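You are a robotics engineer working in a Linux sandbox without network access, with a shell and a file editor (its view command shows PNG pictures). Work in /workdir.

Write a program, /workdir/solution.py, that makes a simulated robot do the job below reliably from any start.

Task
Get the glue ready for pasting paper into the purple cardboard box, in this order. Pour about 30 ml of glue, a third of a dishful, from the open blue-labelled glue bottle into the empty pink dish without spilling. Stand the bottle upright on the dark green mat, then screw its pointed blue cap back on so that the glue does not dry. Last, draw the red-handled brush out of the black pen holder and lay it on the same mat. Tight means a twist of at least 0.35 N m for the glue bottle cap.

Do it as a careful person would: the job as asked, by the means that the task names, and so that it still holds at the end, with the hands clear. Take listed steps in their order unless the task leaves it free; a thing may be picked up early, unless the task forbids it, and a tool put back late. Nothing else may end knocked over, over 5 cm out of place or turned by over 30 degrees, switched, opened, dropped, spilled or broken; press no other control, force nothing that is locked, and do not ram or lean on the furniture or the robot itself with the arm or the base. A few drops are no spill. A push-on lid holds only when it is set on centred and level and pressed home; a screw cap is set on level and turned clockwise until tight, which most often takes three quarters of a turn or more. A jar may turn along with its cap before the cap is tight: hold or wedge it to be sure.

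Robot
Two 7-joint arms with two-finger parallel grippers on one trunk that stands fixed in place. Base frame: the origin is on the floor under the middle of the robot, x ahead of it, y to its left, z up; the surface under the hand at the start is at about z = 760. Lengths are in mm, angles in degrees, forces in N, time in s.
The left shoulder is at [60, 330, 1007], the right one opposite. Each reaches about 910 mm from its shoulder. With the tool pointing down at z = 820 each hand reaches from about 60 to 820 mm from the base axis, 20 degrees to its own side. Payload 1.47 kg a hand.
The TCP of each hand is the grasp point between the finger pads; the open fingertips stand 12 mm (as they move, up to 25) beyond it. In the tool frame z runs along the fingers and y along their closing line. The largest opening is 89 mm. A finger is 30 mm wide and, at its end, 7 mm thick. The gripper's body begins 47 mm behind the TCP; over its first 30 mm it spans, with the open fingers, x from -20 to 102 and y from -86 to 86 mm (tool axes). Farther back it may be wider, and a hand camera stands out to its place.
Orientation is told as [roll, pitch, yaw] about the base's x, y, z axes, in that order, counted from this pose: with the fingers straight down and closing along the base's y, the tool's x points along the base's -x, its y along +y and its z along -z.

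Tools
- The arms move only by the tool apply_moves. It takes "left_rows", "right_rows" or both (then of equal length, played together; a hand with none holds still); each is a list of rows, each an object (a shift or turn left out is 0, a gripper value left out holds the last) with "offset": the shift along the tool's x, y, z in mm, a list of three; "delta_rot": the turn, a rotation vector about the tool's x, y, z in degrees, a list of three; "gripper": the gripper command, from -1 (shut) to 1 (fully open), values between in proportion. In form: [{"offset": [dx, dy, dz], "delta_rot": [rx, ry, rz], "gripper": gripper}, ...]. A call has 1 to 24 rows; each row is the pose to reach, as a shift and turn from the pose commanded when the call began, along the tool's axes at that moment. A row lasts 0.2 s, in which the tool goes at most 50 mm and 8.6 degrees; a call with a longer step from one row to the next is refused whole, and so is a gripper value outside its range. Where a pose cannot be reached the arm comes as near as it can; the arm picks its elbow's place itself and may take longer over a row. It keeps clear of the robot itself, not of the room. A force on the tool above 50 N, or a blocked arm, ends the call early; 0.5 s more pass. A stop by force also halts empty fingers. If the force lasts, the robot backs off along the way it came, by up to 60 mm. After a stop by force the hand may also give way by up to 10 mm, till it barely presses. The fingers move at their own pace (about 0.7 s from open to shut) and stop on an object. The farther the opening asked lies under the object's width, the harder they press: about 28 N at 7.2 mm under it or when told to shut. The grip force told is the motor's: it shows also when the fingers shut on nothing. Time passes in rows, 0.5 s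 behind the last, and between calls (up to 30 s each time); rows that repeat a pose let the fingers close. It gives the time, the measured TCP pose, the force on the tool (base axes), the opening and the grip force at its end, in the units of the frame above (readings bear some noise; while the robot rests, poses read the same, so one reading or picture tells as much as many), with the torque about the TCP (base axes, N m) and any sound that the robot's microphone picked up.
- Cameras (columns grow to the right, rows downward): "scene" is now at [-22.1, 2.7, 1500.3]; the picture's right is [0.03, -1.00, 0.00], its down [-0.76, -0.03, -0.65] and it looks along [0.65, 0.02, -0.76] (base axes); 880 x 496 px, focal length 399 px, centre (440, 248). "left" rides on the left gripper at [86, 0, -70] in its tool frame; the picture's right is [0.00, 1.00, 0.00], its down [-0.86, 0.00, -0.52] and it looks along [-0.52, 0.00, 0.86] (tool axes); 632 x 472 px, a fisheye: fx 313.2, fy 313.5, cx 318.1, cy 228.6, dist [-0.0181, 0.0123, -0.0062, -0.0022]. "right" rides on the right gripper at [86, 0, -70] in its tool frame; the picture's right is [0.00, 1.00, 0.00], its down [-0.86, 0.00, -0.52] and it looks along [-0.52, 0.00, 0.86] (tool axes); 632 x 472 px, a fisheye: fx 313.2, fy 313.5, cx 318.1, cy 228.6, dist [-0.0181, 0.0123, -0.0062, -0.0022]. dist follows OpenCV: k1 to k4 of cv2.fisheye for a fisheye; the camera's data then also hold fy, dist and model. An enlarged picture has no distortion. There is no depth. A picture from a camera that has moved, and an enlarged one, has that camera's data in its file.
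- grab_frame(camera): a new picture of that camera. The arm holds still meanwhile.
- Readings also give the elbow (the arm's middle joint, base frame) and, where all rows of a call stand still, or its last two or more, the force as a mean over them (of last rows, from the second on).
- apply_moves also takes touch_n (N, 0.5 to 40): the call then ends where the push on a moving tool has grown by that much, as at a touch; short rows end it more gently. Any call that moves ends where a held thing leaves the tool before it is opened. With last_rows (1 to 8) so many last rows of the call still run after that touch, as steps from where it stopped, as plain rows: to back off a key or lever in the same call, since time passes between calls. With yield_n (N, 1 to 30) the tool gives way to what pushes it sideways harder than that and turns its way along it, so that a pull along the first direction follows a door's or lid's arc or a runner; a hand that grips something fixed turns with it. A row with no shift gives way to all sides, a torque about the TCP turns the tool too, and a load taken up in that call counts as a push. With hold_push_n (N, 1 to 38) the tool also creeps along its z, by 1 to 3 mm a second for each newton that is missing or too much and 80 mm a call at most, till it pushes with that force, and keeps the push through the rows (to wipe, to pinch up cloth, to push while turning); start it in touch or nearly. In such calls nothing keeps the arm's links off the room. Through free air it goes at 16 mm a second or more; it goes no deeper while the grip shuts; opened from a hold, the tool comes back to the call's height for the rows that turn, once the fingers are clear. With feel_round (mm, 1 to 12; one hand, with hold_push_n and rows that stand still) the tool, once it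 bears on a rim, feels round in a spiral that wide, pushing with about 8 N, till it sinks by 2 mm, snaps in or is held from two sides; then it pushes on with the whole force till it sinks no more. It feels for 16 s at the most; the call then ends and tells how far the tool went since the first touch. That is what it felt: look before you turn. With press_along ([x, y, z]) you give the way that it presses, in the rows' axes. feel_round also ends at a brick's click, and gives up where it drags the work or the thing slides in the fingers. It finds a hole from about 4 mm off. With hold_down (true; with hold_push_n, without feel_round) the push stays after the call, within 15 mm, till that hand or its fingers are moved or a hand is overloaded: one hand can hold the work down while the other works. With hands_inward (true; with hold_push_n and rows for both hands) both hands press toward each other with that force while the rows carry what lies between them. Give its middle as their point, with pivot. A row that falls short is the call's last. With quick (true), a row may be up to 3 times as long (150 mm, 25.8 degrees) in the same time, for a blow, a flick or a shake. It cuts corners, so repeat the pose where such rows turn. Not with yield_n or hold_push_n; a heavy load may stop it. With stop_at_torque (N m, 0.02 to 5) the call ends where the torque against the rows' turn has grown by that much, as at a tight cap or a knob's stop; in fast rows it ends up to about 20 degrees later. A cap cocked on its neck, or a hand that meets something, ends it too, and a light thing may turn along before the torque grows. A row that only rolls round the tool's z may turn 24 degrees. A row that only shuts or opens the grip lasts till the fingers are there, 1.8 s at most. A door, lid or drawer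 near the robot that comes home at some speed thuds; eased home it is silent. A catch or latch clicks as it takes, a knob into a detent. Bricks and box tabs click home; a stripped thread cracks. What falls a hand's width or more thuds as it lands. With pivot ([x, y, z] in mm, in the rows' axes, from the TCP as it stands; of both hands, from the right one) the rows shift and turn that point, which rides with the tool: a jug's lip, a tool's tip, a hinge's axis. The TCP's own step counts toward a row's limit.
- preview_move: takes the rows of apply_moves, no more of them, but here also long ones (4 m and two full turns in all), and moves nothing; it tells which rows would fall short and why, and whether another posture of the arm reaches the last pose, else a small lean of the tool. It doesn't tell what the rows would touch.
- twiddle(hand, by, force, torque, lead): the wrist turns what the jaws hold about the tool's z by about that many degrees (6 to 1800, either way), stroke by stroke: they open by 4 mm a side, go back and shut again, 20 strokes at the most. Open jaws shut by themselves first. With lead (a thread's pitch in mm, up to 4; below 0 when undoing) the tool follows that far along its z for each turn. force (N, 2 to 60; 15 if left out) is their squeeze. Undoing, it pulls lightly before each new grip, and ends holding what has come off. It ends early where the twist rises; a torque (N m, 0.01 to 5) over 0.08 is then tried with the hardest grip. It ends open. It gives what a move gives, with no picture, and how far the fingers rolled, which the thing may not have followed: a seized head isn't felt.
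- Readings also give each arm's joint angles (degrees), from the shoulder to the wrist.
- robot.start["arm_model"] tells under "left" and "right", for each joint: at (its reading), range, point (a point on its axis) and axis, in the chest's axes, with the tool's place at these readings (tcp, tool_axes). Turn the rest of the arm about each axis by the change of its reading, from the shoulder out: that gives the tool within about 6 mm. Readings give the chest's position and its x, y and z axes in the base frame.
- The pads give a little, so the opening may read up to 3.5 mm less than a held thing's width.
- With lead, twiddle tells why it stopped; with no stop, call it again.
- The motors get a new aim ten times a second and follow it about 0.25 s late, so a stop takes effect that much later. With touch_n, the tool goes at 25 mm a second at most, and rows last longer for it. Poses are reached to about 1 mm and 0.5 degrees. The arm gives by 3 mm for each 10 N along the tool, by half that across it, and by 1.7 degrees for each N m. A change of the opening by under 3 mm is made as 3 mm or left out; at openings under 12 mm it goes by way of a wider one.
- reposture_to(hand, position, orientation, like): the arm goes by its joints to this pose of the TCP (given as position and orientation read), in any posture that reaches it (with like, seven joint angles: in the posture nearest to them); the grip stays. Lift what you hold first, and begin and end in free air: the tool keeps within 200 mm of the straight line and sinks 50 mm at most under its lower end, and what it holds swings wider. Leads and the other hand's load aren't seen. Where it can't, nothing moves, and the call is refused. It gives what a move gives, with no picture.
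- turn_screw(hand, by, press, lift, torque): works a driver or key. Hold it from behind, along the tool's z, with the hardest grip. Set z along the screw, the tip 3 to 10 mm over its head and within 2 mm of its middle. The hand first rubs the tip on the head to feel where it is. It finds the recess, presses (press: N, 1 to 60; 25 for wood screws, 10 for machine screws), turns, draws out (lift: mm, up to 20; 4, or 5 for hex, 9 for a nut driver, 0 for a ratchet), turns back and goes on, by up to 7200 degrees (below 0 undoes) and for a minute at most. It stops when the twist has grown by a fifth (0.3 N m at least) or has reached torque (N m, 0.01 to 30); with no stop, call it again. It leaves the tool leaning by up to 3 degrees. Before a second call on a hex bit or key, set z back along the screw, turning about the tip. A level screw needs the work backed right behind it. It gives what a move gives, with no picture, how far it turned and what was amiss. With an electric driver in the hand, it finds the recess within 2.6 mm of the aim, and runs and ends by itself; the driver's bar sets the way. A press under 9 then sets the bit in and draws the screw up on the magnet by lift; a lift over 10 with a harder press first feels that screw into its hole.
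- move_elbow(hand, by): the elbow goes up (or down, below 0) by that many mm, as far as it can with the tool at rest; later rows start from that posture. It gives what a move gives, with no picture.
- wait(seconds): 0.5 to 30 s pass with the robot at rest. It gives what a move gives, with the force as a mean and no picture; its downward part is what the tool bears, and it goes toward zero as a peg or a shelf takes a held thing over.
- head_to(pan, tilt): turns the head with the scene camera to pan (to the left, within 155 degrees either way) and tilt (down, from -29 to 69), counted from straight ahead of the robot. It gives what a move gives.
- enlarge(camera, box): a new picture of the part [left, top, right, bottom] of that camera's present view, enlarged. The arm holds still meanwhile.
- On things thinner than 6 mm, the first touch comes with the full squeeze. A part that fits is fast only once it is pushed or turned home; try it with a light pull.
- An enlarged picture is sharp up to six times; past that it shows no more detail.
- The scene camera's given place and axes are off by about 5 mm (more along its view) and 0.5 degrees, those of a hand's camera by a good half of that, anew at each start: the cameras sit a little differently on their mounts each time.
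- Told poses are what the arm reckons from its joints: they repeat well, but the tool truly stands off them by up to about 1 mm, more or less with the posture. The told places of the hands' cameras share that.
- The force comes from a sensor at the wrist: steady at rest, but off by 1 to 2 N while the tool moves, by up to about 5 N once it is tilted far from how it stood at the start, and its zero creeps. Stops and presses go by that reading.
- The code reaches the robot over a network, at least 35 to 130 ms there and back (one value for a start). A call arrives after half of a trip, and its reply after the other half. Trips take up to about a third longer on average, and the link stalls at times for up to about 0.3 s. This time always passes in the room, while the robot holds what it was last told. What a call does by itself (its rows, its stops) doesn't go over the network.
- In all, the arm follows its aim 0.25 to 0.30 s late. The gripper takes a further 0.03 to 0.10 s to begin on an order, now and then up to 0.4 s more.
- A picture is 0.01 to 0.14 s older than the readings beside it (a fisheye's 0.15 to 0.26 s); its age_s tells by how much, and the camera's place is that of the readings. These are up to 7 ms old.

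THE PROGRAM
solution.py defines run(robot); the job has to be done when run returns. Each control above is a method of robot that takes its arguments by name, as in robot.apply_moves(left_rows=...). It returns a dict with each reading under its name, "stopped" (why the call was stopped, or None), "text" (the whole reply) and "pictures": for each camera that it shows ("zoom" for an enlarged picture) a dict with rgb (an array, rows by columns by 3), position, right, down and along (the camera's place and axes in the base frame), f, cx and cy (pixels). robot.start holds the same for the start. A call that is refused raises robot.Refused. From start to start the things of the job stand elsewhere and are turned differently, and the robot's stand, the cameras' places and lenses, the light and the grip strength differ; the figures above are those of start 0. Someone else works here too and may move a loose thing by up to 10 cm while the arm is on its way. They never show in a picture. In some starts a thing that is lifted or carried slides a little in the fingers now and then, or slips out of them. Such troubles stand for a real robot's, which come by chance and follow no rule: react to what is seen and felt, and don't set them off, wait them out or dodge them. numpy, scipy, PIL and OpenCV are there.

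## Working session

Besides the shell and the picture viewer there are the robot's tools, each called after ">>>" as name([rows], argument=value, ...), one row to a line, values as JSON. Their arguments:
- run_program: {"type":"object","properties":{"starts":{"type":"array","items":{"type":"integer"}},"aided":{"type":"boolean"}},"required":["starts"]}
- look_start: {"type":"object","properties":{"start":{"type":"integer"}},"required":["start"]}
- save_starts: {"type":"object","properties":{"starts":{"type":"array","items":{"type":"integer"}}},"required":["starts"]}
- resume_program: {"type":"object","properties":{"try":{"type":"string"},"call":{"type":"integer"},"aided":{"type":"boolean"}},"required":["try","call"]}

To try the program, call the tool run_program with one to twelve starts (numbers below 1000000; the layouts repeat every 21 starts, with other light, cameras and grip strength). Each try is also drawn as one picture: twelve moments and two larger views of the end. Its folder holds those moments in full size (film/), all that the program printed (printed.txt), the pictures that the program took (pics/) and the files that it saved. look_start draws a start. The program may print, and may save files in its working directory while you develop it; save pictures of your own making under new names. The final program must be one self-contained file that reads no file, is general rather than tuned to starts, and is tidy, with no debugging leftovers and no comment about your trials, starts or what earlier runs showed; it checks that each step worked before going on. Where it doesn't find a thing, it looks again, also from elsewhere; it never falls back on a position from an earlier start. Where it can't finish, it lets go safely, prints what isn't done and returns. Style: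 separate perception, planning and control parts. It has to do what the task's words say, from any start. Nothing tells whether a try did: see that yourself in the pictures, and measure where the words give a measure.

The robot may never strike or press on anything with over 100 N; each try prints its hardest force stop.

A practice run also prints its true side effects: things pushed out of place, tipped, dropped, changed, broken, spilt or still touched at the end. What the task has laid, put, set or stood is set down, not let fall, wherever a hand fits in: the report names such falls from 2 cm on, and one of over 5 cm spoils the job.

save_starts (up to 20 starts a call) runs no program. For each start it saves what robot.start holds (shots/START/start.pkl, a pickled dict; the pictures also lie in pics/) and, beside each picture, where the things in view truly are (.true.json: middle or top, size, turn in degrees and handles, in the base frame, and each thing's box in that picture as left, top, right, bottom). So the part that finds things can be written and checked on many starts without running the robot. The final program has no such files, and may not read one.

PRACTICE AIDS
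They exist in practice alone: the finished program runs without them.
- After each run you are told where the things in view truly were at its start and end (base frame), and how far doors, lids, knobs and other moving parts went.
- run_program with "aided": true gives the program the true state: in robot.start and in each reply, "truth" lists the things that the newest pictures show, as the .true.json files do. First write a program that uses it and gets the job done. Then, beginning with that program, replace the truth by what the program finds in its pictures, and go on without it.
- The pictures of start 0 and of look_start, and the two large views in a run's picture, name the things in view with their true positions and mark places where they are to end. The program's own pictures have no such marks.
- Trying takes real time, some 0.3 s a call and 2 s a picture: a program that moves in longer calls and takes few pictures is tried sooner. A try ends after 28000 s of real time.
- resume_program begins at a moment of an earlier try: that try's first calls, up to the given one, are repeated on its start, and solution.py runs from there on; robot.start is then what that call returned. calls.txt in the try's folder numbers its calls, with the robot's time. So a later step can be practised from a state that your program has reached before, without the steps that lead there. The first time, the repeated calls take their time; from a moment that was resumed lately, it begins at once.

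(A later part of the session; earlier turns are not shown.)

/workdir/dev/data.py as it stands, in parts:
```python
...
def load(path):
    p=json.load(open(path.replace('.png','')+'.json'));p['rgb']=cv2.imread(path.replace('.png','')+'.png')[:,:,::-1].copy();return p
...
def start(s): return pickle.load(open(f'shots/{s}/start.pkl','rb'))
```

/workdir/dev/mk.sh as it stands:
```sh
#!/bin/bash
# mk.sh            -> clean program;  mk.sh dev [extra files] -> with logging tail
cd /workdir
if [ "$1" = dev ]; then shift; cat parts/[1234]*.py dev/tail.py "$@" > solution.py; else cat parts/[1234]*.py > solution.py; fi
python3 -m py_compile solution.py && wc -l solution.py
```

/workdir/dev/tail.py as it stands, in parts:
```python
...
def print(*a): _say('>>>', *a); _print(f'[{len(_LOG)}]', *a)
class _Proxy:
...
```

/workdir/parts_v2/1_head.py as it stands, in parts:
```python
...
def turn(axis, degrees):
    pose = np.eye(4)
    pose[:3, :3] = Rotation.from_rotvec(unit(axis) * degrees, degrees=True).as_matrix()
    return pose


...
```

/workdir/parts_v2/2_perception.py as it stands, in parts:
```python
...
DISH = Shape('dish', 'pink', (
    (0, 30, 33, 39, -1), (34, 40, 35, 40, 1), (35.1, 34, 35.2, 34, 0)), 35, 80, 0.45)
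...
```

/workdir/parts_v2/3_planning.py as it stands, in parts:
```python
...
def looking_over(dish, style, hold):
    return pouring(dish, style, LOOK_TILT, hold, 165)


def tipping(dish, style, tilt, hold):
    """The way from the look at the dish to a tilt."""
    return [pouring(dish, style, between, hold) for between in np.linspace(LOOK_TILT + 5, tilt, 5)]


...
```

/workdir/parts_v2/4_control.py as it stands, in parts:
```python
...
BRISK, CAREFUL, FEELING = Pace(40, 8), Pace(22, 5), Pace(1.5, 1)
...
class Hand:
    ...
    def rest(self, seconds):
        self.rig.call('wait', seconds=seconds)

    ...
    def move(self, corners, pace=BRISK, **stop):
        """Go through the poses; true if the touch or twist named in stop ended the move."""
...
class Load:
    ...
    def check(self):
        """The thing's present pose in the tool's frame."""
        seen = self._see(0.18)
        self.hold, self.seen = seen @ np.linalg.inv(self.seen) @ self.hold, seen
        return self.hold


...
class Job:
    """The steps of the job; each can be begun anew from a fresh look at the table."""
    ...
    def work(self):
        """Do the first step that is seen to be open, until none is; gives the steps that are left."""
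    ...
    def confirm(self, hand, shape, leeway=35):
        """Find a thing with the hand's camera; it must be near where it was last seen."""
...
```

```bash
cd /workdir && tail -n +331 parts/4_control.py; cat dev/tail.py dev/sum.py dev/twin.py
```

```text
        to_pour = self.poured < ENOUGH
        hand, plan = self.choose('handle the bottle', plan_bottle, (to_pour,))
        bottle, weight = self.take_bottle(hand, plan)
        try:
            if to_pour:
                self.pour(hand, bottle, weight)
        finally:
            if bottle.in_hand():
                self.stand_bottle(hand, bottle)

    def take_bottle(self, hand, plan):
        """Take the bottle from the side and lift it; gives it as a load, and its weight."""
        heading = plan.choices[0]
        hand.open_to(89)
        hand.leap(bottle_approach(self.scene.feet[BOTTLE.name], heading)[0], plan.first)
        _, foot = self.confirm(hand, BOTTLE)
        hand.move([bottle_approach(foot, heading)[1]])
        self.confirm(hand, BOTTLE, 14)
        hand.move([bottle_grip(foot, heading)], CAREFUL)
        hand.rest(2)
        unloaded = hand.reading('ft_force')[2]
        hand.shut_on(BOTTLE.name, 2 * BOTTLE_RADIUS - 1)
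        bottle = Load(hand, BOTTLE.name, self.scene.bottle_top, gripped(hand.pose, shift(foot) @ turn(Z, heading)))
        hand.move([raised(hand.pose, CARRY_HEIGHT)], CAREFUL)
        hand.rest(2)
        weight = unloaded - hand.reading('ft_force')[2]
        bottle.check()
        return bottle, weight

    def pour(self, hand, bottle, weight):
        """Bring the bottle over the dish and pour; if the dish has been moved, go after it."""
        for _ in range(3):
            hold, dish, others = bottle.check(), self.scene.feet[DISH.name], self.other(hand).body()
            ways = add_landing(add_pour(hand.ways(), self.scene, hold, others), self.scene, hold, others)
            style = required(ways.best(), 'pour').choices[0]
            hand.move([upright_over(dish, style, hold), looking_over(dish, style, hold)], CAREFUL)
            try:
                if self.pour_portions(hand, bottle, weight, style):
                    return
            finally:
                if bottle.in_hand():
                    hand.move([looking_over(dish, style, bottle.hold), upright_over(dish, style, bottle.hold)], CAREFUL)
        raise Trouble('the dish does not stay in one place')

    def pour_portions(self, hand, bottle, weight, style):
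        """Pour in portions, with a look into the dish before each; false if the dish is not as planned."""
        planned = self.scene.feet[DISH.name]
        for _ in range(12):
            hold = bottle.check()
            view, dish = self.confirm(hand, DISH, 150)
            if apart(dish, planned) > 35:
                return False
            self.poured = glue_in_dish(hand.camera.closer(view, dish + DISH_HEIGHT * Z, 60), dish)
            if self.poured >= ENOUGH:
                return True
            self.tilt = first_tilt(weight) if self.tilt is None else next_tilt(self.tilt, self.poured)
            way = tipping(dish, style, self.tilt, hold)
            hand.move(way, CAREFUL)
            hand.rest(5)
            hand.move(way[-2::-1], CAREFUL)
            hand.rest(3)    # for the thread of glue to break
            hand.move([looking_over(dish, style, hold)], CAREFUL)
            hand.rest(4)    # for the pool to level
        raise Trouble('too little glue comes out')

    def stand_bottle(self, hand, bottle):
        """Set the bottle on the mat, and learn from its known place how far off the head's camera sees."""
        hold = bottle.check()
        ways = add_landing(hand.ways(), self.scene, hold, self.other(hand).body())
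        heading = required(ways.best(), 'the mat').choices[0]
        hand.move(bottle_landing(place(self.scene.mat, BOTTLE_SPOT), heading, hold)[:1], CAREFUL)
        edge = find_mat_edge(hand.camera.view(), self.scene.mat)
        spot = place(self.scene.mat, BOTTLE_SPOT + (edge or 0) * X)
        hand.move(bottle_landing(spot, heading, hold)[1:2], CAREFUL)
        hand.move([raised(bottle_landing(spot, heading, bottle.check())[2], 12)], CAREFUL)
        if not hand.feel_down(24):
            raise Trouble('the bottle did not meet the mat')
        hand.open_to(89)
        hand.move(backing_off(hand.pose), CAREFUL)
        self.survey(BOTTLE)
        if apart(self.scene.feet[BOTTLE.name], spot) < 45:
            self.head.correct((spot - self.scene.feet[BOTTLE.name]) * [1, 1, 0])

    # ---------------------------------------------------------------------- the cap

    def screw_cap(self):
        if self.scene.fallen_cap is not None:
            self.stand_cap()
            return
        hand, heading = self.return_to_cap() if self.scene.bottle_top is CAP_ON else self.put_cap_on()
        self.tighten(hand, heading)
        hand.move([raised(hand.pose, 75)], CAREFUL)
        self.release_bottle(self.other(hand))
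        hand.move([shift([-120, 0, 40]) @ hand.pose])

    def stand_cap(self):
        """Stand the cap up where it last stood."""
        spot = self.scene.feet[CAP.name] if self.cap_spot is None else self.cap_spot
        hand, plan = self.choose('stand the cap up', plan_standing_cap, (spot,))
        pickup, spin = plan.choices
        hand.open_to(50)
        hand.leap(raised(fallen_cap_grip(self.scene, pickup), 150), plan.first)
        for height in (70, 0):
            self.confirm(hand, CAP)
            if self.scene.fallen_cap is None:
                return
            hand.settle(raised(fallen_cap_grip(self.scene, pickup), height))
        hand.shut_on(CAP.name, 2 * CAP_RADIUS - 1)
        hand.move(standing_up(self.scene, pickup, spot, spin), CAREFUL)
        hand.let_go()

    def put_cap_on(self):
        """Fetch the cap and start it on the steadied bottle; gives the hand and its heading there."""
        hand, plan = self.choose('handle the cap', plan_cap)
        heading, bottle = plan.choices[1], self.scene.feet[BOTTLE.name]
        cap = self.take_cap(hand, plan)
        way = [raised(hand.pose, 10), *carrying(hand.pose, bottle), *neck_approach(bottle, heading, cap.hold)]
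        hand.move(way, CAREFUL)
        try:
            self.steady_bottle(hand, heading)
            if not any(self.seat_cap(hand, cap, heading) for _ in range(3)):
                raise Trouble('the cap does not go on the neck')
        except Trouble:
            if cap.in_hand():
                self.release_bottle(self.other(hand))
                hand.move([raised(hand.pose, 20), *way[::-1]], CAREFUL)
            raise
        return hand, heading

    def return_to_cap(self):
        """Go to a cap that is on the bottle but not yet tight; gives the hand and its heading there."""
        hand, plan = self.choose('reach the cap', plan_tightening)
        (first_heading, heading), foot = plan.choices, self.scene.feet[BOTTLE.name]
        hand.open_to(50)
        hand.leap(neck_approach(foot, first_heading)[0], plan.first)
        hand.move(neck_approach(foot, heading), CAREFUL)
        self.steady_bottle(hand, heading)
        foot = self.find_neck(hand)
        hand.move([over_mouth(foot, heading, 40)], CAREFUL)
        hand.settle(over_mouth(foot, heading, -11))
        return hand, heading

    def take_cap(self, hand, plan):
        """Take the cap, learning from several looks at it where the hand's camera truly sits."""
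        heading, feet = plan.choices[0], self.scene.feet
        hand.open_to(60)
        hand.leap(raised(cap_grip(feet[CAP.name], heading), 200), plan.first)
        _, foot = self.confirm(hand, CAP)
        sightings = []
        for pose in cap_looks(foot, heading):
            hand.move([pose])
            view, foot = self.confirm(hand, CAP, 15)
            sightings.append((view, foot + CAP.middle * Z))
        middle, hand.camera.offset = calibration(*zip(*sightings))
        feet[CAP.name] = middle - CAP.middle * Z
        hand.move([raised(cap_grip(feet[CAP.name], heading), 55)])
        _, self.cap_spot = self.confirm(hand, CAP, 8)
        hand.move([raised(cap_grip(self.cap_spot, heading), 15)], CAREFUL)
        hand.settle(cap_grip(self.cap_spot, heading))
        hand.shut_on(CAP.name, 2 * CAP_RADIUS - 1)
        return Load(hand, CAP.name, CAP, gripped(hand.pose, shift(self.cap_spot) @ turn(Z, heading)))

    def find_neck(self, hand):
        """Where the bottle stands, told from its top under the hand."""
        scene = self.scene
        foot = hand.camera.find_top(hand.camera.view(), scene.bottle_top, scene.feet[BOTTLE.name], 9)
        if foot is None:
            raise Trouble('the bottle is no longer where it was seen')
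        scene.feet[BOTTLE.name] = foot
        return foot

    def steady_bottle(self, hand, heading):
        """Have the free hand hold the bottle while the other screws."""
        helper, foot = self.other(hand), self.find_neck(hand)
        turning = screwing_body(hand.arm, hand.posture, foot, heading)
        plan = required(plan_steadying(helper.arm, helper.posture, self.scene, hand.body(), turning), 'hold the bottle')
        helper.open_to(76)
        helper.leap(steadying(foot, plan.choices[0])[0], plan.first)
        helper.move([steadying(foot, plan.choices[0])[1]], CAREFUL)
        foot = self.find_neck(hand)
        helper.settle(steadying(foot, plan.choices[0])[2])
        helper.shut_on(BOTTLE.name, 2 * BOTTLE_RADIUS - 1)

    def release_bottle(self, helper):
        if apart(helper.pose[:3, 3], self.scene.feet[BOTTLE.name]) < 150:
            helper.open_to(76)
            helper.move(stepping_back(helper.pose), CAREFUL)
        helper.park()

    def seat_cap(self, hand, cap, heading):
        """Set the cap level on the neck and give it a first stroke; if it sticks, lift it off again."""
        hand.settle(over_mouth(self.find_neck(hand), heading + STROKE / 2, 45, cap.check()))
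        foot, hold = self.find_neck(hand), cap.check()
        hand.move([over_mouth(foot, heading + STROKE / 2, 12, hold)], CAREFUL)
        hand.settle(over_mouth(foot, heading + STROKE / 2, 6, hold))

        def depth():
            return foot[2] + BOTTLE_HEIGHT - (hand.pose @ hold)[2, 3]

        hand.feel_down(24)
        if depth() < 7:
            hand.play([{}] * 3, hold_push_n=8, feel_round=4, press_along=(-hand.pose[2, :3]).tolist())
        seated = hand.pose
        if 7 <= depth() < 16:
            axis = self.scene.feet[BOTTLE.name] = self.scene.grounded((seated @ hold)[:3, 3])
            if not hand.move(screwing(seated, axis, STROKE), CAREFUL, stop_at_torque=TIGHT):
                return True
        hand.move([seated, raised(seated, 60)], CAREFUL)
        return False

    def tighten(self, hand, heading):
        """Turn the cap clockwise, stroke by stroke, until it bears more than the tight twist."""
        axis = self.scene.feet[BOTTLE.name]
        hand.open_to(2 * CAP_RADIUS + 10)
        for _ in range(14):
            back = (heading + STROKE / 2 - azimuth(hand.pose[:3, 2]) + 180) % 360 - 180
            hand.move([turn_about(axis, Z, angle) @ hand.pose for angle in np.linspace(0, back, 9)[1:]])
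            hand.shut_on(CAP.name, 2 * CAP_RADIUS - 1)
            slack, twist = hand.twist(), 0.0
            if hand.move(screwing(hand.pose, axis, STROKE), CAREFUL, stop_at_torque=TIGHT):
                for _ in range(12):
                    hand.move(screwing(hand.pose, axis, 2.5))
                    twist = max(twist, hand.twist() - slack)
                    if twist > TIGHT + 0.15:
                        break
            hand.open_to(2 * CAP_RADIUS + 10)
            self.tight = twist > TIGHT + 0.06
            if self.tight:
                return
        raise Trouble('the cap does not get tight')

    # -------------------------------------------------------------------- the brush

    def lay_brush(self):
        hand, plan = self.choose('handle the brush', plan_brush, (0,), (180,))
        style, heading = plan.choices
        rod = self.scene.brush
        hand.open_to(40)
        hand.leap(brush_approach(rod, style)[0], plan.first)
        for nearness in (0, 1):
            rod = self.measure_brush(hand, rod, brush_approach(rod, style)[nearness])
        hand.move(brush_approach(rod, style)[1:], CAREFUL)
        if lies_flat(rod):
            hand.feel_down(25)
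            hand.move([raised(hand.pose, 1.5)])
        hand.shut_on('brush', 9)
        way = brush_landing(place(self.scene.mat, BRUSH_SPOT), heading, np.linalg.inv(hand.pose) @ brush_pose(rod))
        for corners in (drawing_out(rod, hand.pose), way[:3]):
            hand.move(corners, CAREFUL)
            if hand.opening < 4:
                raise Trouble('the brush has slipped')
        if not hand.feel_down(30):
            raise Trouble('the brush did not meet the mat')
        hand.open_to(28)
        hand.move([raised(hand.pose, 70), way[0]], CAREFUL)

    def measure_brush(self, hand, rod, pose):
        """The brush's handle as seen from both sides of a pose."""
        strokes = []
        for side in (-28, 28):
            hand.move([pose @ shift(side * Y)])
            strokes.append(stroke_near(hand.camera.view(), rod))
        if None not in strokes:
            seen = rod_from_strokes(strokes, rod)
            if np.linalg.norm(seen.end - rod.end) < 60 and angle_between(seen.direction, rod.direction) < 30:
                return seen
        raise Trouble('the brush is no longer where it was seen')


def run(robot):
    left = Job(robot).work()
    print('Not done: ' + '; '.join(left) if left else 'All steps are done.')


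# ---- dev logging
import pickle, time as _time, traceback
np.set_printoptions(precision=1, suppress=True, linewidth=220)
_LOG = []
_TR = {}
_KEY = {'glue bottle': 'B', 'mixing dish': 'D', 'glue bottle cap': 'C', 'glue brush': 'R'}
_OUT = []
def _say(*a): _OUT.append(' '.join(map(str, (f'[{len(_LOG)}]',) + a)))
_print = print
def print(*a): _say('>>>', *a); _print(f'[{len(_LOG)}]', *a)
class _Proxy:
    def __init__(s, r): s._r = r; s.start = r.start; s.Refused = r.Refused; s._note(r.start)
    def _note(s, r):
        for t in r.get('truth') or []:
            if t['name'] in _KEY: _TR[_KEY[t['name']]] = t
    def __getattr__(s, n):
        def f(**k):
            r = getattr(s._r, n)(**k); s._note(r)
            _LOG.append((n, k, {a: b for a, b in r.items() if a != 'pictures'}))
            if r.get('stopped') and 'asked' not in r['stopped']: _say('STOP', r['stopped'][:150])
            for line in r.get('text', '').split('\n'):
                if any(w in line for w in ('sound', 'hear', 'microphone', 'felt', 'first touch')): _say('TEXT', line[:200])
            return r
        return f
def _tru(k):
    t = _TR.get(k); return t and (t['centre'], t['tilt'])
def _wrap(owner, name, show):
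    g = globals(); f = getattr(owner, name) if owner else g[name]
    def w(*a, **k):
        t = _time.time(); r = f(*a, **k); m = show(r, *a)
        if m is not None: _say(name, m, '(%.0fs)' % (_time.time() - t) if _time.time() - t > 20 else '')
        return r
    setattr(owner, name, w) if owner else g.__setitem__(name, w)
_K2 = {'glue bottle': 'B', 'dish': 'D', 'cap': 'C'}
def _hold(h): return f'{h[:3,3]} lean {np.degrees(np.arctan2(h[0,2],-h[2,2])):.1f}'
def _p(r): return None if r is None else r[:3,3]
_wrap(Camera, 'find', lambda r, c, v, sh, *a: f'{c.name} {sh.name} {_p(r)} {"" if r is None or r[2,2]>.9 else "FALLEN az %.0f"%azimuth(r[:3,2])} true {_tru(_K2[sh.name])}')
_wrap(Camera, 'correct', lambda r, c, e: f'{e}')
_wrap(Job, 'choose', lambda r, j, why, *a: f'{why}: {r[0].name} merit {r[1].merit:.2f} {r[1].choices} {r[1].first.round()}')
_wrap(None, 'required', lambda r, p, why: f'{why}: merit {r.merit:.2f} {r.choices} {r.first.round()}' if isinstance(r, Plan) else None)
_wrap(Job, 'steps_done', lambda r, j: f'{r} t={j.rig.readings["clock"]}')
_wrap(None, 'fit_held', lambda r, v, sh, *a: f'{sh.name} {_hold(r.pose)} score {r.score:.2f}')
_wrap(None, 'glue_in_dish', lambda r, v, d: f'{r:.1f} share {glue_share(v, d):.3f}')
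_wrap(None, 'find_mat_edge', lambda r, v, m: f'{r} mat {m[:2,3]}')
_wrap(None, 'calibration', lambda r, v, p: f'{r} from {p}')
_wrap(None, 'rod_from_strokes', lambda r, *a: f'{r.end} {r.direction*100} {r.length:.0f} true {_tru("R")}')
_wrap(None, 'find_brush', lambda r, *a: f'{r and (r.end, r.direction*100, round(r.length))} true {_tru("R")}')
_wrap(Job, 'take_bottle', lambda r, *a: f'weight {r[1]:.2f}')
_wrap(Job, 'find_neck', lambda r, *a: f'{r} true {_tru("B")}')
_wrap(Job, 'seat_cap', lambda r, j, h, *a: f'{r} {h.reading("wrist_torque")[2]:.2f}')
_wrap(None, 'first_tilt', lambda r, w: f'-> {r:.1f}')
_wrap(None, 'next_tilt', lambda r, t, p: f'-> {r:.1f}')
_wrap(Hand, 'feel_down', lambda r, h, *a: f'{r} {h.pose[:3,3]} F {h.reading("ft_force")}')
_wrap(Hand, 'shut_on', lambda r, h, n, w: f'{n} {h.opening} {h.pose[:3,3]} F {h.reading("ft_force")} {_tru("C") if n=="cap" else ""}')
_wrap(Job, 'tighten', lambda r, j, h, *a: f'{[x[2][h.name+"_wrist_torque"][2] for x in _LOG[-16:] if x[0]=="wait"]} {_tru("C")}')
_run = run
def run(robot):
    try:
        _run(_Proxy(robot))
    except Exception:
        print(traceback.format_exc())
    pickle.dump(_LOG, open('log.pkl', 'wb'))
    open('dev.txt', 'w').write('\n'.join(_OUT) + '\n')
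import sys,re,glob
for r in sorted(glob.glob(f'runs/{sys.argv[1]}_start*'),key=lambda r:int(r.split('start')[1])):
    L=open(r+'/dev.txt').read().split('\n');o=r[5:]
    for l in L:
        if m:=re.search(r'weight (\S+)',l): o+=f' W{m[1]}'
        if m:=re.search(r'glue_in_dish (\S+)',l):
            if float(m[1]): o+=f' {float(m[1]):.0f}'
        if m:=re.search(r'_tilt -> (\S+)',l): o+=f' |{m[1]}'
        if m:=re.search(r'merit (\S+)',l): o+=f' m{m[1]}'
        if m:=re.search(r'correct (\[.*\])',l): o+=' c'+re.sub(r'\s+',',',m[1])
        if 'sank and' in l: o+=' FR'
        if m:=re.search(r'seat_cap (\S+)',l): o+=' seat'+m[1][0]
        if m:=re.search(r'tighten .*, (\S+)\] \(\[',l): o+=' T'+m[1]
        if m:=re.search(r'find (\w+) (.*) None',l): o+=f' NO({m[1][0]},{m[2]})'
        if m:=re.search(r'(\[\d+\]) >>> (.*)',l): o+=f' <{m[1]}{m[2][:60]}>'
    print(o)

_PLAN={(329.0, 212.5, 1125.0): [84.5, 85.5, 86.5, 87.5], (389.0, 45.2, 1059.1): [83.5, 85.5, 86.5, 87.5], (368.0, 135.3, 1082.1): [83.5, 85.5], (353.6, 166.8, 1105.2): [83.5, 85.5, 86.5, 87.5], (386.7, 56.2, 1078.0): [84.5], (317.7, 42.5, 1148.7): [85.6, 86.6], (357.8, 157.9, 1149.3): [81.4, 83.4, 85.4, 86.4, 87.4, 88.4], (419.5, 195.6, 1105.2): [85.6, 87.6, 88.6]}
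def _pour(self,hand,bottle,weight):
    p=np.array(self.rig.robot.start['left_position']);tilts=_PLAN[min(_PLAN,key=lambda k:np.linalg.norm(p-k))]
    style=self.look_into_dish(hand,bottle);hold=bottle.hold
    dish=self.scene.feet[DISH.name]-85*turn(Z,style[0])[:3,0]
    hand.move([looking_over(dish,style,hold)],CAREFUL)
    for t in tilts:
        way=tipping(dish,style,t,hold);hand.move(way,CAREFUL);hand.rest(POUR_SECONDS);hand.move(way[-2::-1],CAREFUL);hand.rest(3);hand.move([looking_over(dish,style,hold)],CAREFUL);hand.rest(7)
    hand.camera.view();print(tilts);raise SystemError
Job.pour=_pour
Job.stand_bottle=lambda *a:None
def run(robot):
    try: Job(_Proxy(robot)).pour_and_stand()
    except SystemError: pass
```

```bash
cd /workdir && python3 dev/sum.py 018; python3 dev/sum.py 017; cat runs/018_start54/dev.txt | cut -c1-230; cat runs/018_start54/printed.txt; ls runs/018_start54
```

```text
018_start54 m0.45 W1.90 m0.56 |82.6 1 |85.6 1 |88.6 16 |91.6 35 m0.78 c[,0.8,12.3,-0.,] m0.04 m0.51 seatT T0.53 m0.33 <[235]All steps are done.>
018_start55 m0.40 W1.40 m0.51 |84.5 6 |87.5 17 |90.5 34 m0.81 c[-2.6,-4.2,-0.,] m0.37 m0.57 seatT T0.51 m0.32 <[227]All steps are done.>
018_start56 m0.43 W1.70 m0.54 |84.0 5 |87.0 14 |90.0 31 m0.75 c[-0.8,-0.7,-0.,] m0.59 m0.55 seatT T0.48 m0.39 <[225]All steps are done.>
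018_start57 m0.44 W1.60 m0.54 |84.5 6 |87.5 18 |90.5 36 m0.77 c[,-0.4,-10.,0.,] m0.59 m0.57 seatT T0.58 m0.38 <[228]All steps are done.>
018_start58 m0.44 W1.50 m0.59 |84.5 11 |87.5 23 |89.3 27 |90.0 32 m0.83 c[-5.5,10.5,0.,] m0.47 m0.55 seatT T0.51 m0.28 <[235]All steps are done.>
018_start59 m0.43 W1.80 m0.54 |83.3 6 |86.3 14 |89.3 30 m0.79 c[-4.4,12.1,-0.,] m0.59 m0.44 seatT T0.56 m0.39 <[232]All steps are done.>
018_start60 NO(s,cap) NO(s,cap) NO(s,cap) m0.40 W1.90 m0.51 |82.6 2 |85.6 14 |88.6 26 |89.5 30 m0.78 c[,-0.2,-12.7,-0.,] m0.59 m0.51 seatT T0.56 m0.44 <[253]All steps are done.>
018_start61 m0.35 W1.80 m0.47 |83.3 2 |86.3 12 |89.3 29 m0.75 c[2.7,6.8,0.,] m0.59 m0.54 seatT T0.61 m0.37 <[226]All steps are done.>
018_start62 m0.46 W1.60 m0.60 |84.5 11 |87.5 22 |89.4 28 m0.70 c[-3.1,-3.3,0.,] m0.59 m0.55 seatT T0.5 m0.39 <[226]All steps are done.>
018_start63 m0.41 W1.50 m0.52 |84.5 7 |87.5 22 |89.4 29 m0.81 c[-1.7,2.5,-0.,] m0.59 m0.55 seatT T0.53 m0.38 <[227]All steps are done.>
018_start64 m0.42 W1.20 m0.61 |84.5 10 |87.5 19 |90.3 35 m0.83 c[10.2,3.4,0.,] m0.58 m0.55 seatT T0.54 m0.39 <[228]All steps are done.>
018_start65 m0.39 W1.40 m0.50 |84.5 10 |87.5 16 |90.5 34 m0.80 c[-11.3,6.3,-0.,] m0.53 m0.48 seatT T0.52 m0.42 <[227]All steps are done.>
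017_start3 m0.45 W1.70 m0.56 |84.0 7 |87.0 16 |90.0 31 m0.79 c[-10.,3.8,-0.,] m0.59 m0.48 seatT T0.53 m0.44 <[227]Trouble: no clear way to handle the brush> <[239]Trouble: no clear way to handle the brush> <[251]Trouble: no clear way to handle the brush> <[263]Trouble: no clear way to handle the brush> <[275]Trouble: no clear way to handle the brush> <[287]Trouble: no clear way to handle the brush> <[299]Trouble: no clear way to handle the brush> <[311]Trouble: no clear way to handle the brush> <[323]Trouble: no clear way to handle the brush> <[335]Trouble: no clear way to handle the brush> <[347]Trouble: no clear way to handle the brush> <[349]Not done: lay the brush on the mat>
017_start5 m0.45 W1.50 m0.60 |84.5 12 |87.5 20 |89.9 28 m0.80 c[-9.6,-2.7,-0.,] NO(s,dish) m0.38 m0.57 seatT T0.58 m0.32 <[227]All steps are done.>
017_start7 m0.45 W1.50 m0.58 |84.5 4 |87.5 20 |90.0 27 |90.7 37 m0.81 c[25.5,6.4,0.,] m0.47 <[129]Trouble: stopped in row 8 (left hand): the held thing left t> m0.74 m0.47 m0.54 FR seatT T0.59 m0.29 <[301]All steps are done.>
[6] find scene glue bottle [524.4   7.1 760. ]  true ([526.0, 16.0, 834.0], 0) 
[7] find scene dish [364.8  17.  760. ]  true ([369.0, 24.0, 777.0], 0) 
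[8] find scene cap [ 424.2 -237.9  760. ]  true ([430.0, -230.0, 781.0], 0) 
[8] steps_done 0 t=6.5 
[8] choose handle the bottle: left merit 0.45 (-105, (-100, -1), -60) [  16.   23.  -21.   99.   66.   95. -127.] 
[13] find left glue bottle [523.5  13.7 760. ]  true ([526.0, 16.0, 834.0], 0) 
[16] find left glue bottle [523.6  12.2 760. ]  true ([526.0, 16.0, 834.0], 0) 
[19] shut_on glue bottle 50.4 [524.7  16.3 832.6] F [-1.4 -0.2  4.8]  
[21] fit_held neck ring [-62.1   1.6  34.7] lean 63.1 score 0.72 
[25] fit_held neck ring [-62.3   1.6  34.4] lean 63.3 score 0.71 
[25] take_bottle weight 1.90 (48s)
[27] fit_held neck ring [-62.5   1.6  34.5] lean 63.3 score 0.72 
[27] required pour: merit 0.56 ((-100, -1), -60) [  22.   29.  -11.  108.   74.   77. -136.] 
[31] fit_held neck ring [-61.    1.6  34.1] lean 63.1 score 0.63 
[33] find left dish [367.  24. 760.]  true ([369.0, 24.0, 777.0], 0) 
[34] glue_in_dish 0.0 share 0.000 
[34] first_tilt -> 82.6 
[42] fit_held neck ring [-62.    1.8  35. ] lean 62.8 score 0.63 
[44] find left dish [367.   24.2 760. ]  true ([369.0, 24.0, 777.0], 0) 
[45] glue_in_dish 1.3 share 0.056 
[45] next_tilt -> 85.6 
[53] fit_held neck ring [-62.1   1.9  40.5] lean 59.1 score 0.55 
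[55] find left dish [367.1  24.3 760. ]  true ([369.0, 24.0, 777.0], 0) 
[56] glue_in_dish 1.0 share 0.046 
[56] next_tilt -> 88.6 
[64] fit_held neck ring [-62.1   1.8  40.1] lean 59.3 score 0.55 
[66] find left dish [366.9  23.9 760. ]  true ([369.0, 24.0, 777.0], 0) 
[67] glue_in_dish 16.2 share 0.510 
[67] next_tilt -> 91.6 
[75] fit_held neck ring [-61.9   1.6  40.4] lean 59.1 score 0.57 
[77] find left dish [367.  24. 760.]  true ([369.0, 24.0, 777.0], 0) 
[78] glue_in_dish 34.7 share 0.607 
[81] fit_held neck ring [-62.5   1.   39.9] lean 59.6 score 0.62 
[81] required the mat: merit 0.78 (-60,) [  28.   26.   -8.  107.   45.   96. -147.] 
[84] find_mat_edge 7.385322187544711 mat [ 660.  -141.2] 
[87] fit_held neck ring [-62.2   1.5  40.9] lean 58.8 score 0.79 
[89] feel_down True [716.   20.8 841.2] F [-2.4 -0.3  3.5] 
[96] find scene glue bottle [716.7   6.5 765. ]  true ([718.0, 18.0, 839.0], 0) 
[97] find scene dish [364.8  16.9 760. ]  true ([369.0, 24.0, 777.0], 0) 
[98] find scene cap [ 424.2 -237.9  760. ]  true ([430.0, -230.0, 781.0], 0) 
[98] correct [ 0.8 12.3 -0. ] 
[102] find scene glue bottle [717.2  18.7 765. ]  true ([718.0, 18.0, 839.0], 0) 
[103] find scene dish [365.6  29.3 760. ]  true ([369.0, 24.0, 777.0], 0) 
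[104] find scene cap [ 424.8 -225.6  760. ]  true ([430.0, -230.0, 781.0], 0) 
[104] steps_done 2 t=170.9 
[104] choose handle the cap: left merit 0.04 (-30, -15) [ 54.  27.   7.  81. -12.  60.  35.] 
[109] find left cap [ 429.  -233.3  760. ]  true ([430.0, -230.0, 781.0], 0) 
[113] find left cap [ 429.9 -232.7  760. ]  true ([430.0, -230.0, 781.0], 0) 
[117] find left cap [ 428.1 -232.   760. ]  true ([430.0, -230.0, 781.0], 0) 
[117] calibration (array([ 429.5, -231.2,  774. ]), array([-1.5,  0.2,  0. ])) from (array([ 429.9, -232.7,  774. ]), array([ 428.1, -232. ,  774. ])) 
[121] find left cap [ 429.6 -231.4  760. ]  true ([430.0, -230.0, 781.0], 0) 
[124] shut_on cap 27.6 [ 425.2 -229.1  789.4] F [-0.6  0.   0.4] ([429.0, -231.0, 781.0], 1) 
[127] fit_held cap [-2.1  1.2 28.3] lean 14.2 score 0.72 
[132] find_neck [718.7  16.  765. ] true ([718.0, 18.0, 839.0], 0) 
[132] required hold the bottle: merit 0.51 (-10,) [ 62.  20. -17. 111. -73.  40. -67.] 
[138] find_neck [718.7  15.8 765. ] true ([718.0, 18.0, 839.0], 0) 
[141] shut_on glue bottle 51.5 [710.9  16.6 827.1] F [ 0.4 -0.2  0.3]  
[144] find_neck [718.5  14.1 765. ] true ([718.0, 16.0, 839.0], 0) 
[147] fit_held cap [-2.4  0.9 28.7] lean 14.7 score 0.75 
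[151] find_neck [718.5  14.3 765. ] true ([718.0, 16.0, 839.0], 0) 
[154] fit_held cap [-2.3  0.7 28.2] lean 14.7 score 0.75 
[158] feel_down True [713.9  13.5 931.6] F [ 0.3 -0.1 -0.2] 
[159] seat_cap True 0.04 (45s)
[162] shut_on cap 27.6 [714.1  13.6 931.1] F [-1.  -0.2 -0.3] ([718.0, 15.0, 923.0], 0) 
[167] shut_on cap 27.1 [714.6  13.3 930. ] F [-0.6  0.4 -0.4] ([718.0, 15.0, 922.0], 0) 
[172] shut_on cap 27.6 [714.9  13.4 930. ] F [-1.2  0.3 -0.4] ([718.0, 15.0, 922.0], 0) 
[177] shut_on cap 27.6 [715.2  13.7 929.5] F [-1.   0.2 -0.7] ([718.0, 15.0, 921.0], 0) 
[186] tighten [0.02, 0.0, 0.43, 0.47, 0.53] ([718.0, 15.0, 921.0], 0) (80s)
[196] find scene glue bottle [717.7  16.3 765. ]  true ([718.0, 15.0, 839.0], 0) 
[197] find scene dish [365.   29.1 760. ]  true ([369.0, 24.0, 777.0], 0) 
[202] find_brush (array([ 855.5, -354.9,  937. ]), array([ 10.5,  45.7, -88.3]), 119) true ([866.0, -306.0, 851.0], 30) 
[202] steps_done 3 t=300.7 
[202] choose handle the brush: right merit 0.33 ((20, 180), 35) [ 25.  23. -21.  93. -38.  29. -85.] 
[210] rod_from_strokes [ 865.3 -353.3  934.4] [ -0.8  52.9 -84.9] 130 true ([866.0, -306.0, 851.0], 30) 
[216] rod_from_strokes [ 865.1 -354.1  933.9] [ -5.1  54.  -84. ] 104 true ([866.0, -306.0, 851.0], 30) 
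[218] shut_on brush 10.3 [ 854.  -334.4  906.7] F [ 0.3 -1.   0.1]  
[222] feel_down True [735.  -64.5 794.8] F [ 0.2 -0.4  0.7] 
[229] find scene glue bottle [717.7  16.2 765. ]  true ([718.0, 15.0, 839.0], 0) 
[230] find scene dish [365.   29.2 760. ]  true ([369.0, 24.0, 777.0], 0) 
[235] find_brush (array([699.9, -83.8, 768. ]), array([84.4, 53.6,  0. ]), 135) true ([783.0, -30.0, 773.0], 93) 
[235] steps_done 4 t=349.9 
[235] >>> All steps are done.
[235] All steps are done.
calls.txt
dev.txt
film
film.png
log.pkl
pics
printed.txt
solution.py
```

```bash
cd /workdir && cat > dev/mktwin.py <<'EOF'
"""mktwin.py RUN -> dev/twin2.py : pours the same tilts beside the dish, so that the spill report tells the ml"""
import sys,re,glob,pickle
plan={}
for r in sorted(glob.glob(f'runs/{sys.argv[1]}_start*'),key=lambda r:int(r.split('start')[1])):
    L=open(r+'/dev.txt').read()
    tilts=[float(x) for x in re.findall(r'_tilt -> (\S+)',L)]
    sh=re.findall(r'glue_in_dish (\S+) share (\S+)',L)
    log=pickle.load(open(r+'/log.pkl','rb'))
    key=tuple(log[0][2]['right_position'])
    plan[key]=tilts
    print(r,key,tilts,sh[1:])
open('dev/twin2.py','w').write(f'''
_PLAN={plan!r}
def _pp(self,hand,bottle,weight,style):
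    p=np.array(self.rig.robot.start['right_position']);tilts=_PLAN[min(_PLAN,key=lambda k:np.linalg.norm(p-k))]
    hold=bottle.check()
    view,dish=self.confirm(hand,DISH,150)
    dish=dish-85*turn(Z,style[0])[:3,0]
    hand.move([looking_over(dish,style,hold)],CAREFUL)
    for t in tilts:
        hold=bottle.check();hand.rest(1.5)
        way=tipping(dish,style,t,hold);hand.move(way,CAREFUL);hand.rest(5);hand.move(way[-2::-1],CAREFUL);hand.rest(3);hand.move([looking_over(dish,style,hold)],CAREFUL);hand.rest(4)
    hand.camera.view();print(tilts);bottle.width=1000;raise SystemError
Job.pour_portions=_pp
def run(robot):
    try: Job(_Proxy(robot)).work()
    except SystemError: pass
    open('dev.txt', 'w').write('\\n'.join(_OUT) + '\\n')
''')
EOF
python3 dev/mktwin.py 018 && dev/mk.sh dev dev/twin2.py
```

```text
runs/018_start54 (360.4, -154.6, 1101.6) [82.6, 85.6, 88.6, 91.6] [('1.3', '0.056'), ('1.0', '0.046'), ('16.2', '0.510'), ('34.7', '0.607')]
runs/018_start55 (413.1, -207.1, 1075.8) [84.5, 87.5, 90.5] [('6.5', '0.238'), ('17.4', '0.520'), ('34.1', '0.604')]
runs/018_start56 (410.6, -212.7, 1097.8) [84.0, 87.0, 90.0] [('4.7', '0.175'), ('14.4', '0.481'), ('30.9', '0.591')]
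runs/018_start57 (427.8, -176.4, 1053.7) [84.5, 87.5, 90.5] [('5.9', '0.217'), ('17.6', '0.521'), ('36.4', '0.614')]
runs/018_start58 (353.3, -169.0, 1110.7) [84.5, 87.5, 89.3, 90.0] [('10.6', '0.382'), ('22.8', '0.549'), ('27.2', '0.572'), ('32.3', '0.597')]
runs/018_start59 (340.7, -193.0, 1143.2) [83.3, 86.3, 89.3] [('6.2', '0.230'), ('13.8', '0.471'), ('29.8', '0.586')]
runs/018_start60 (380.8, -262.7, 1058.7) [82.6, 85.6, 88.6, 89.5] [('2.5', '0.097'), ('14.1', '0.477'), ('26.2', '0.567'), ('29.6', '0.585')]
runs/018_start61 (393.2, -244.4, 1052.7) [83.3, 86.3, 89.3] [('2.4', '0.094'), ('12.1', '0.437'), ('29.2', '0.582')]
runs/018_start62 (415.5, -202.0, 1091.3) [84.5, 87.5, 89.4] [('11.1', '0.402'), ('22.2', '0.545'), ('27.6', '0.574')]
runs/018_start63 (419.6, -195.1, 1040.3) [84.5, 87.5, 89.4] [('7.1', '0.261'), ('22.3', '0.546'), ('28.6', '0.580')]
runs/018_start64 (366.2, -138.7, 1102.8) [84.5, 87.5, 90.3] [('10.2', '0.369'), ('18.9', '0.528'), ('35.4', '0.610')]
runs/018_start65 (382.8, -259.7, 1065.8) [84.5, 87.5, 90.5] [('9.6', '0.348'), ('16.0', '0.507'), ('34.2', '0.605')]
1767 solution.py
```

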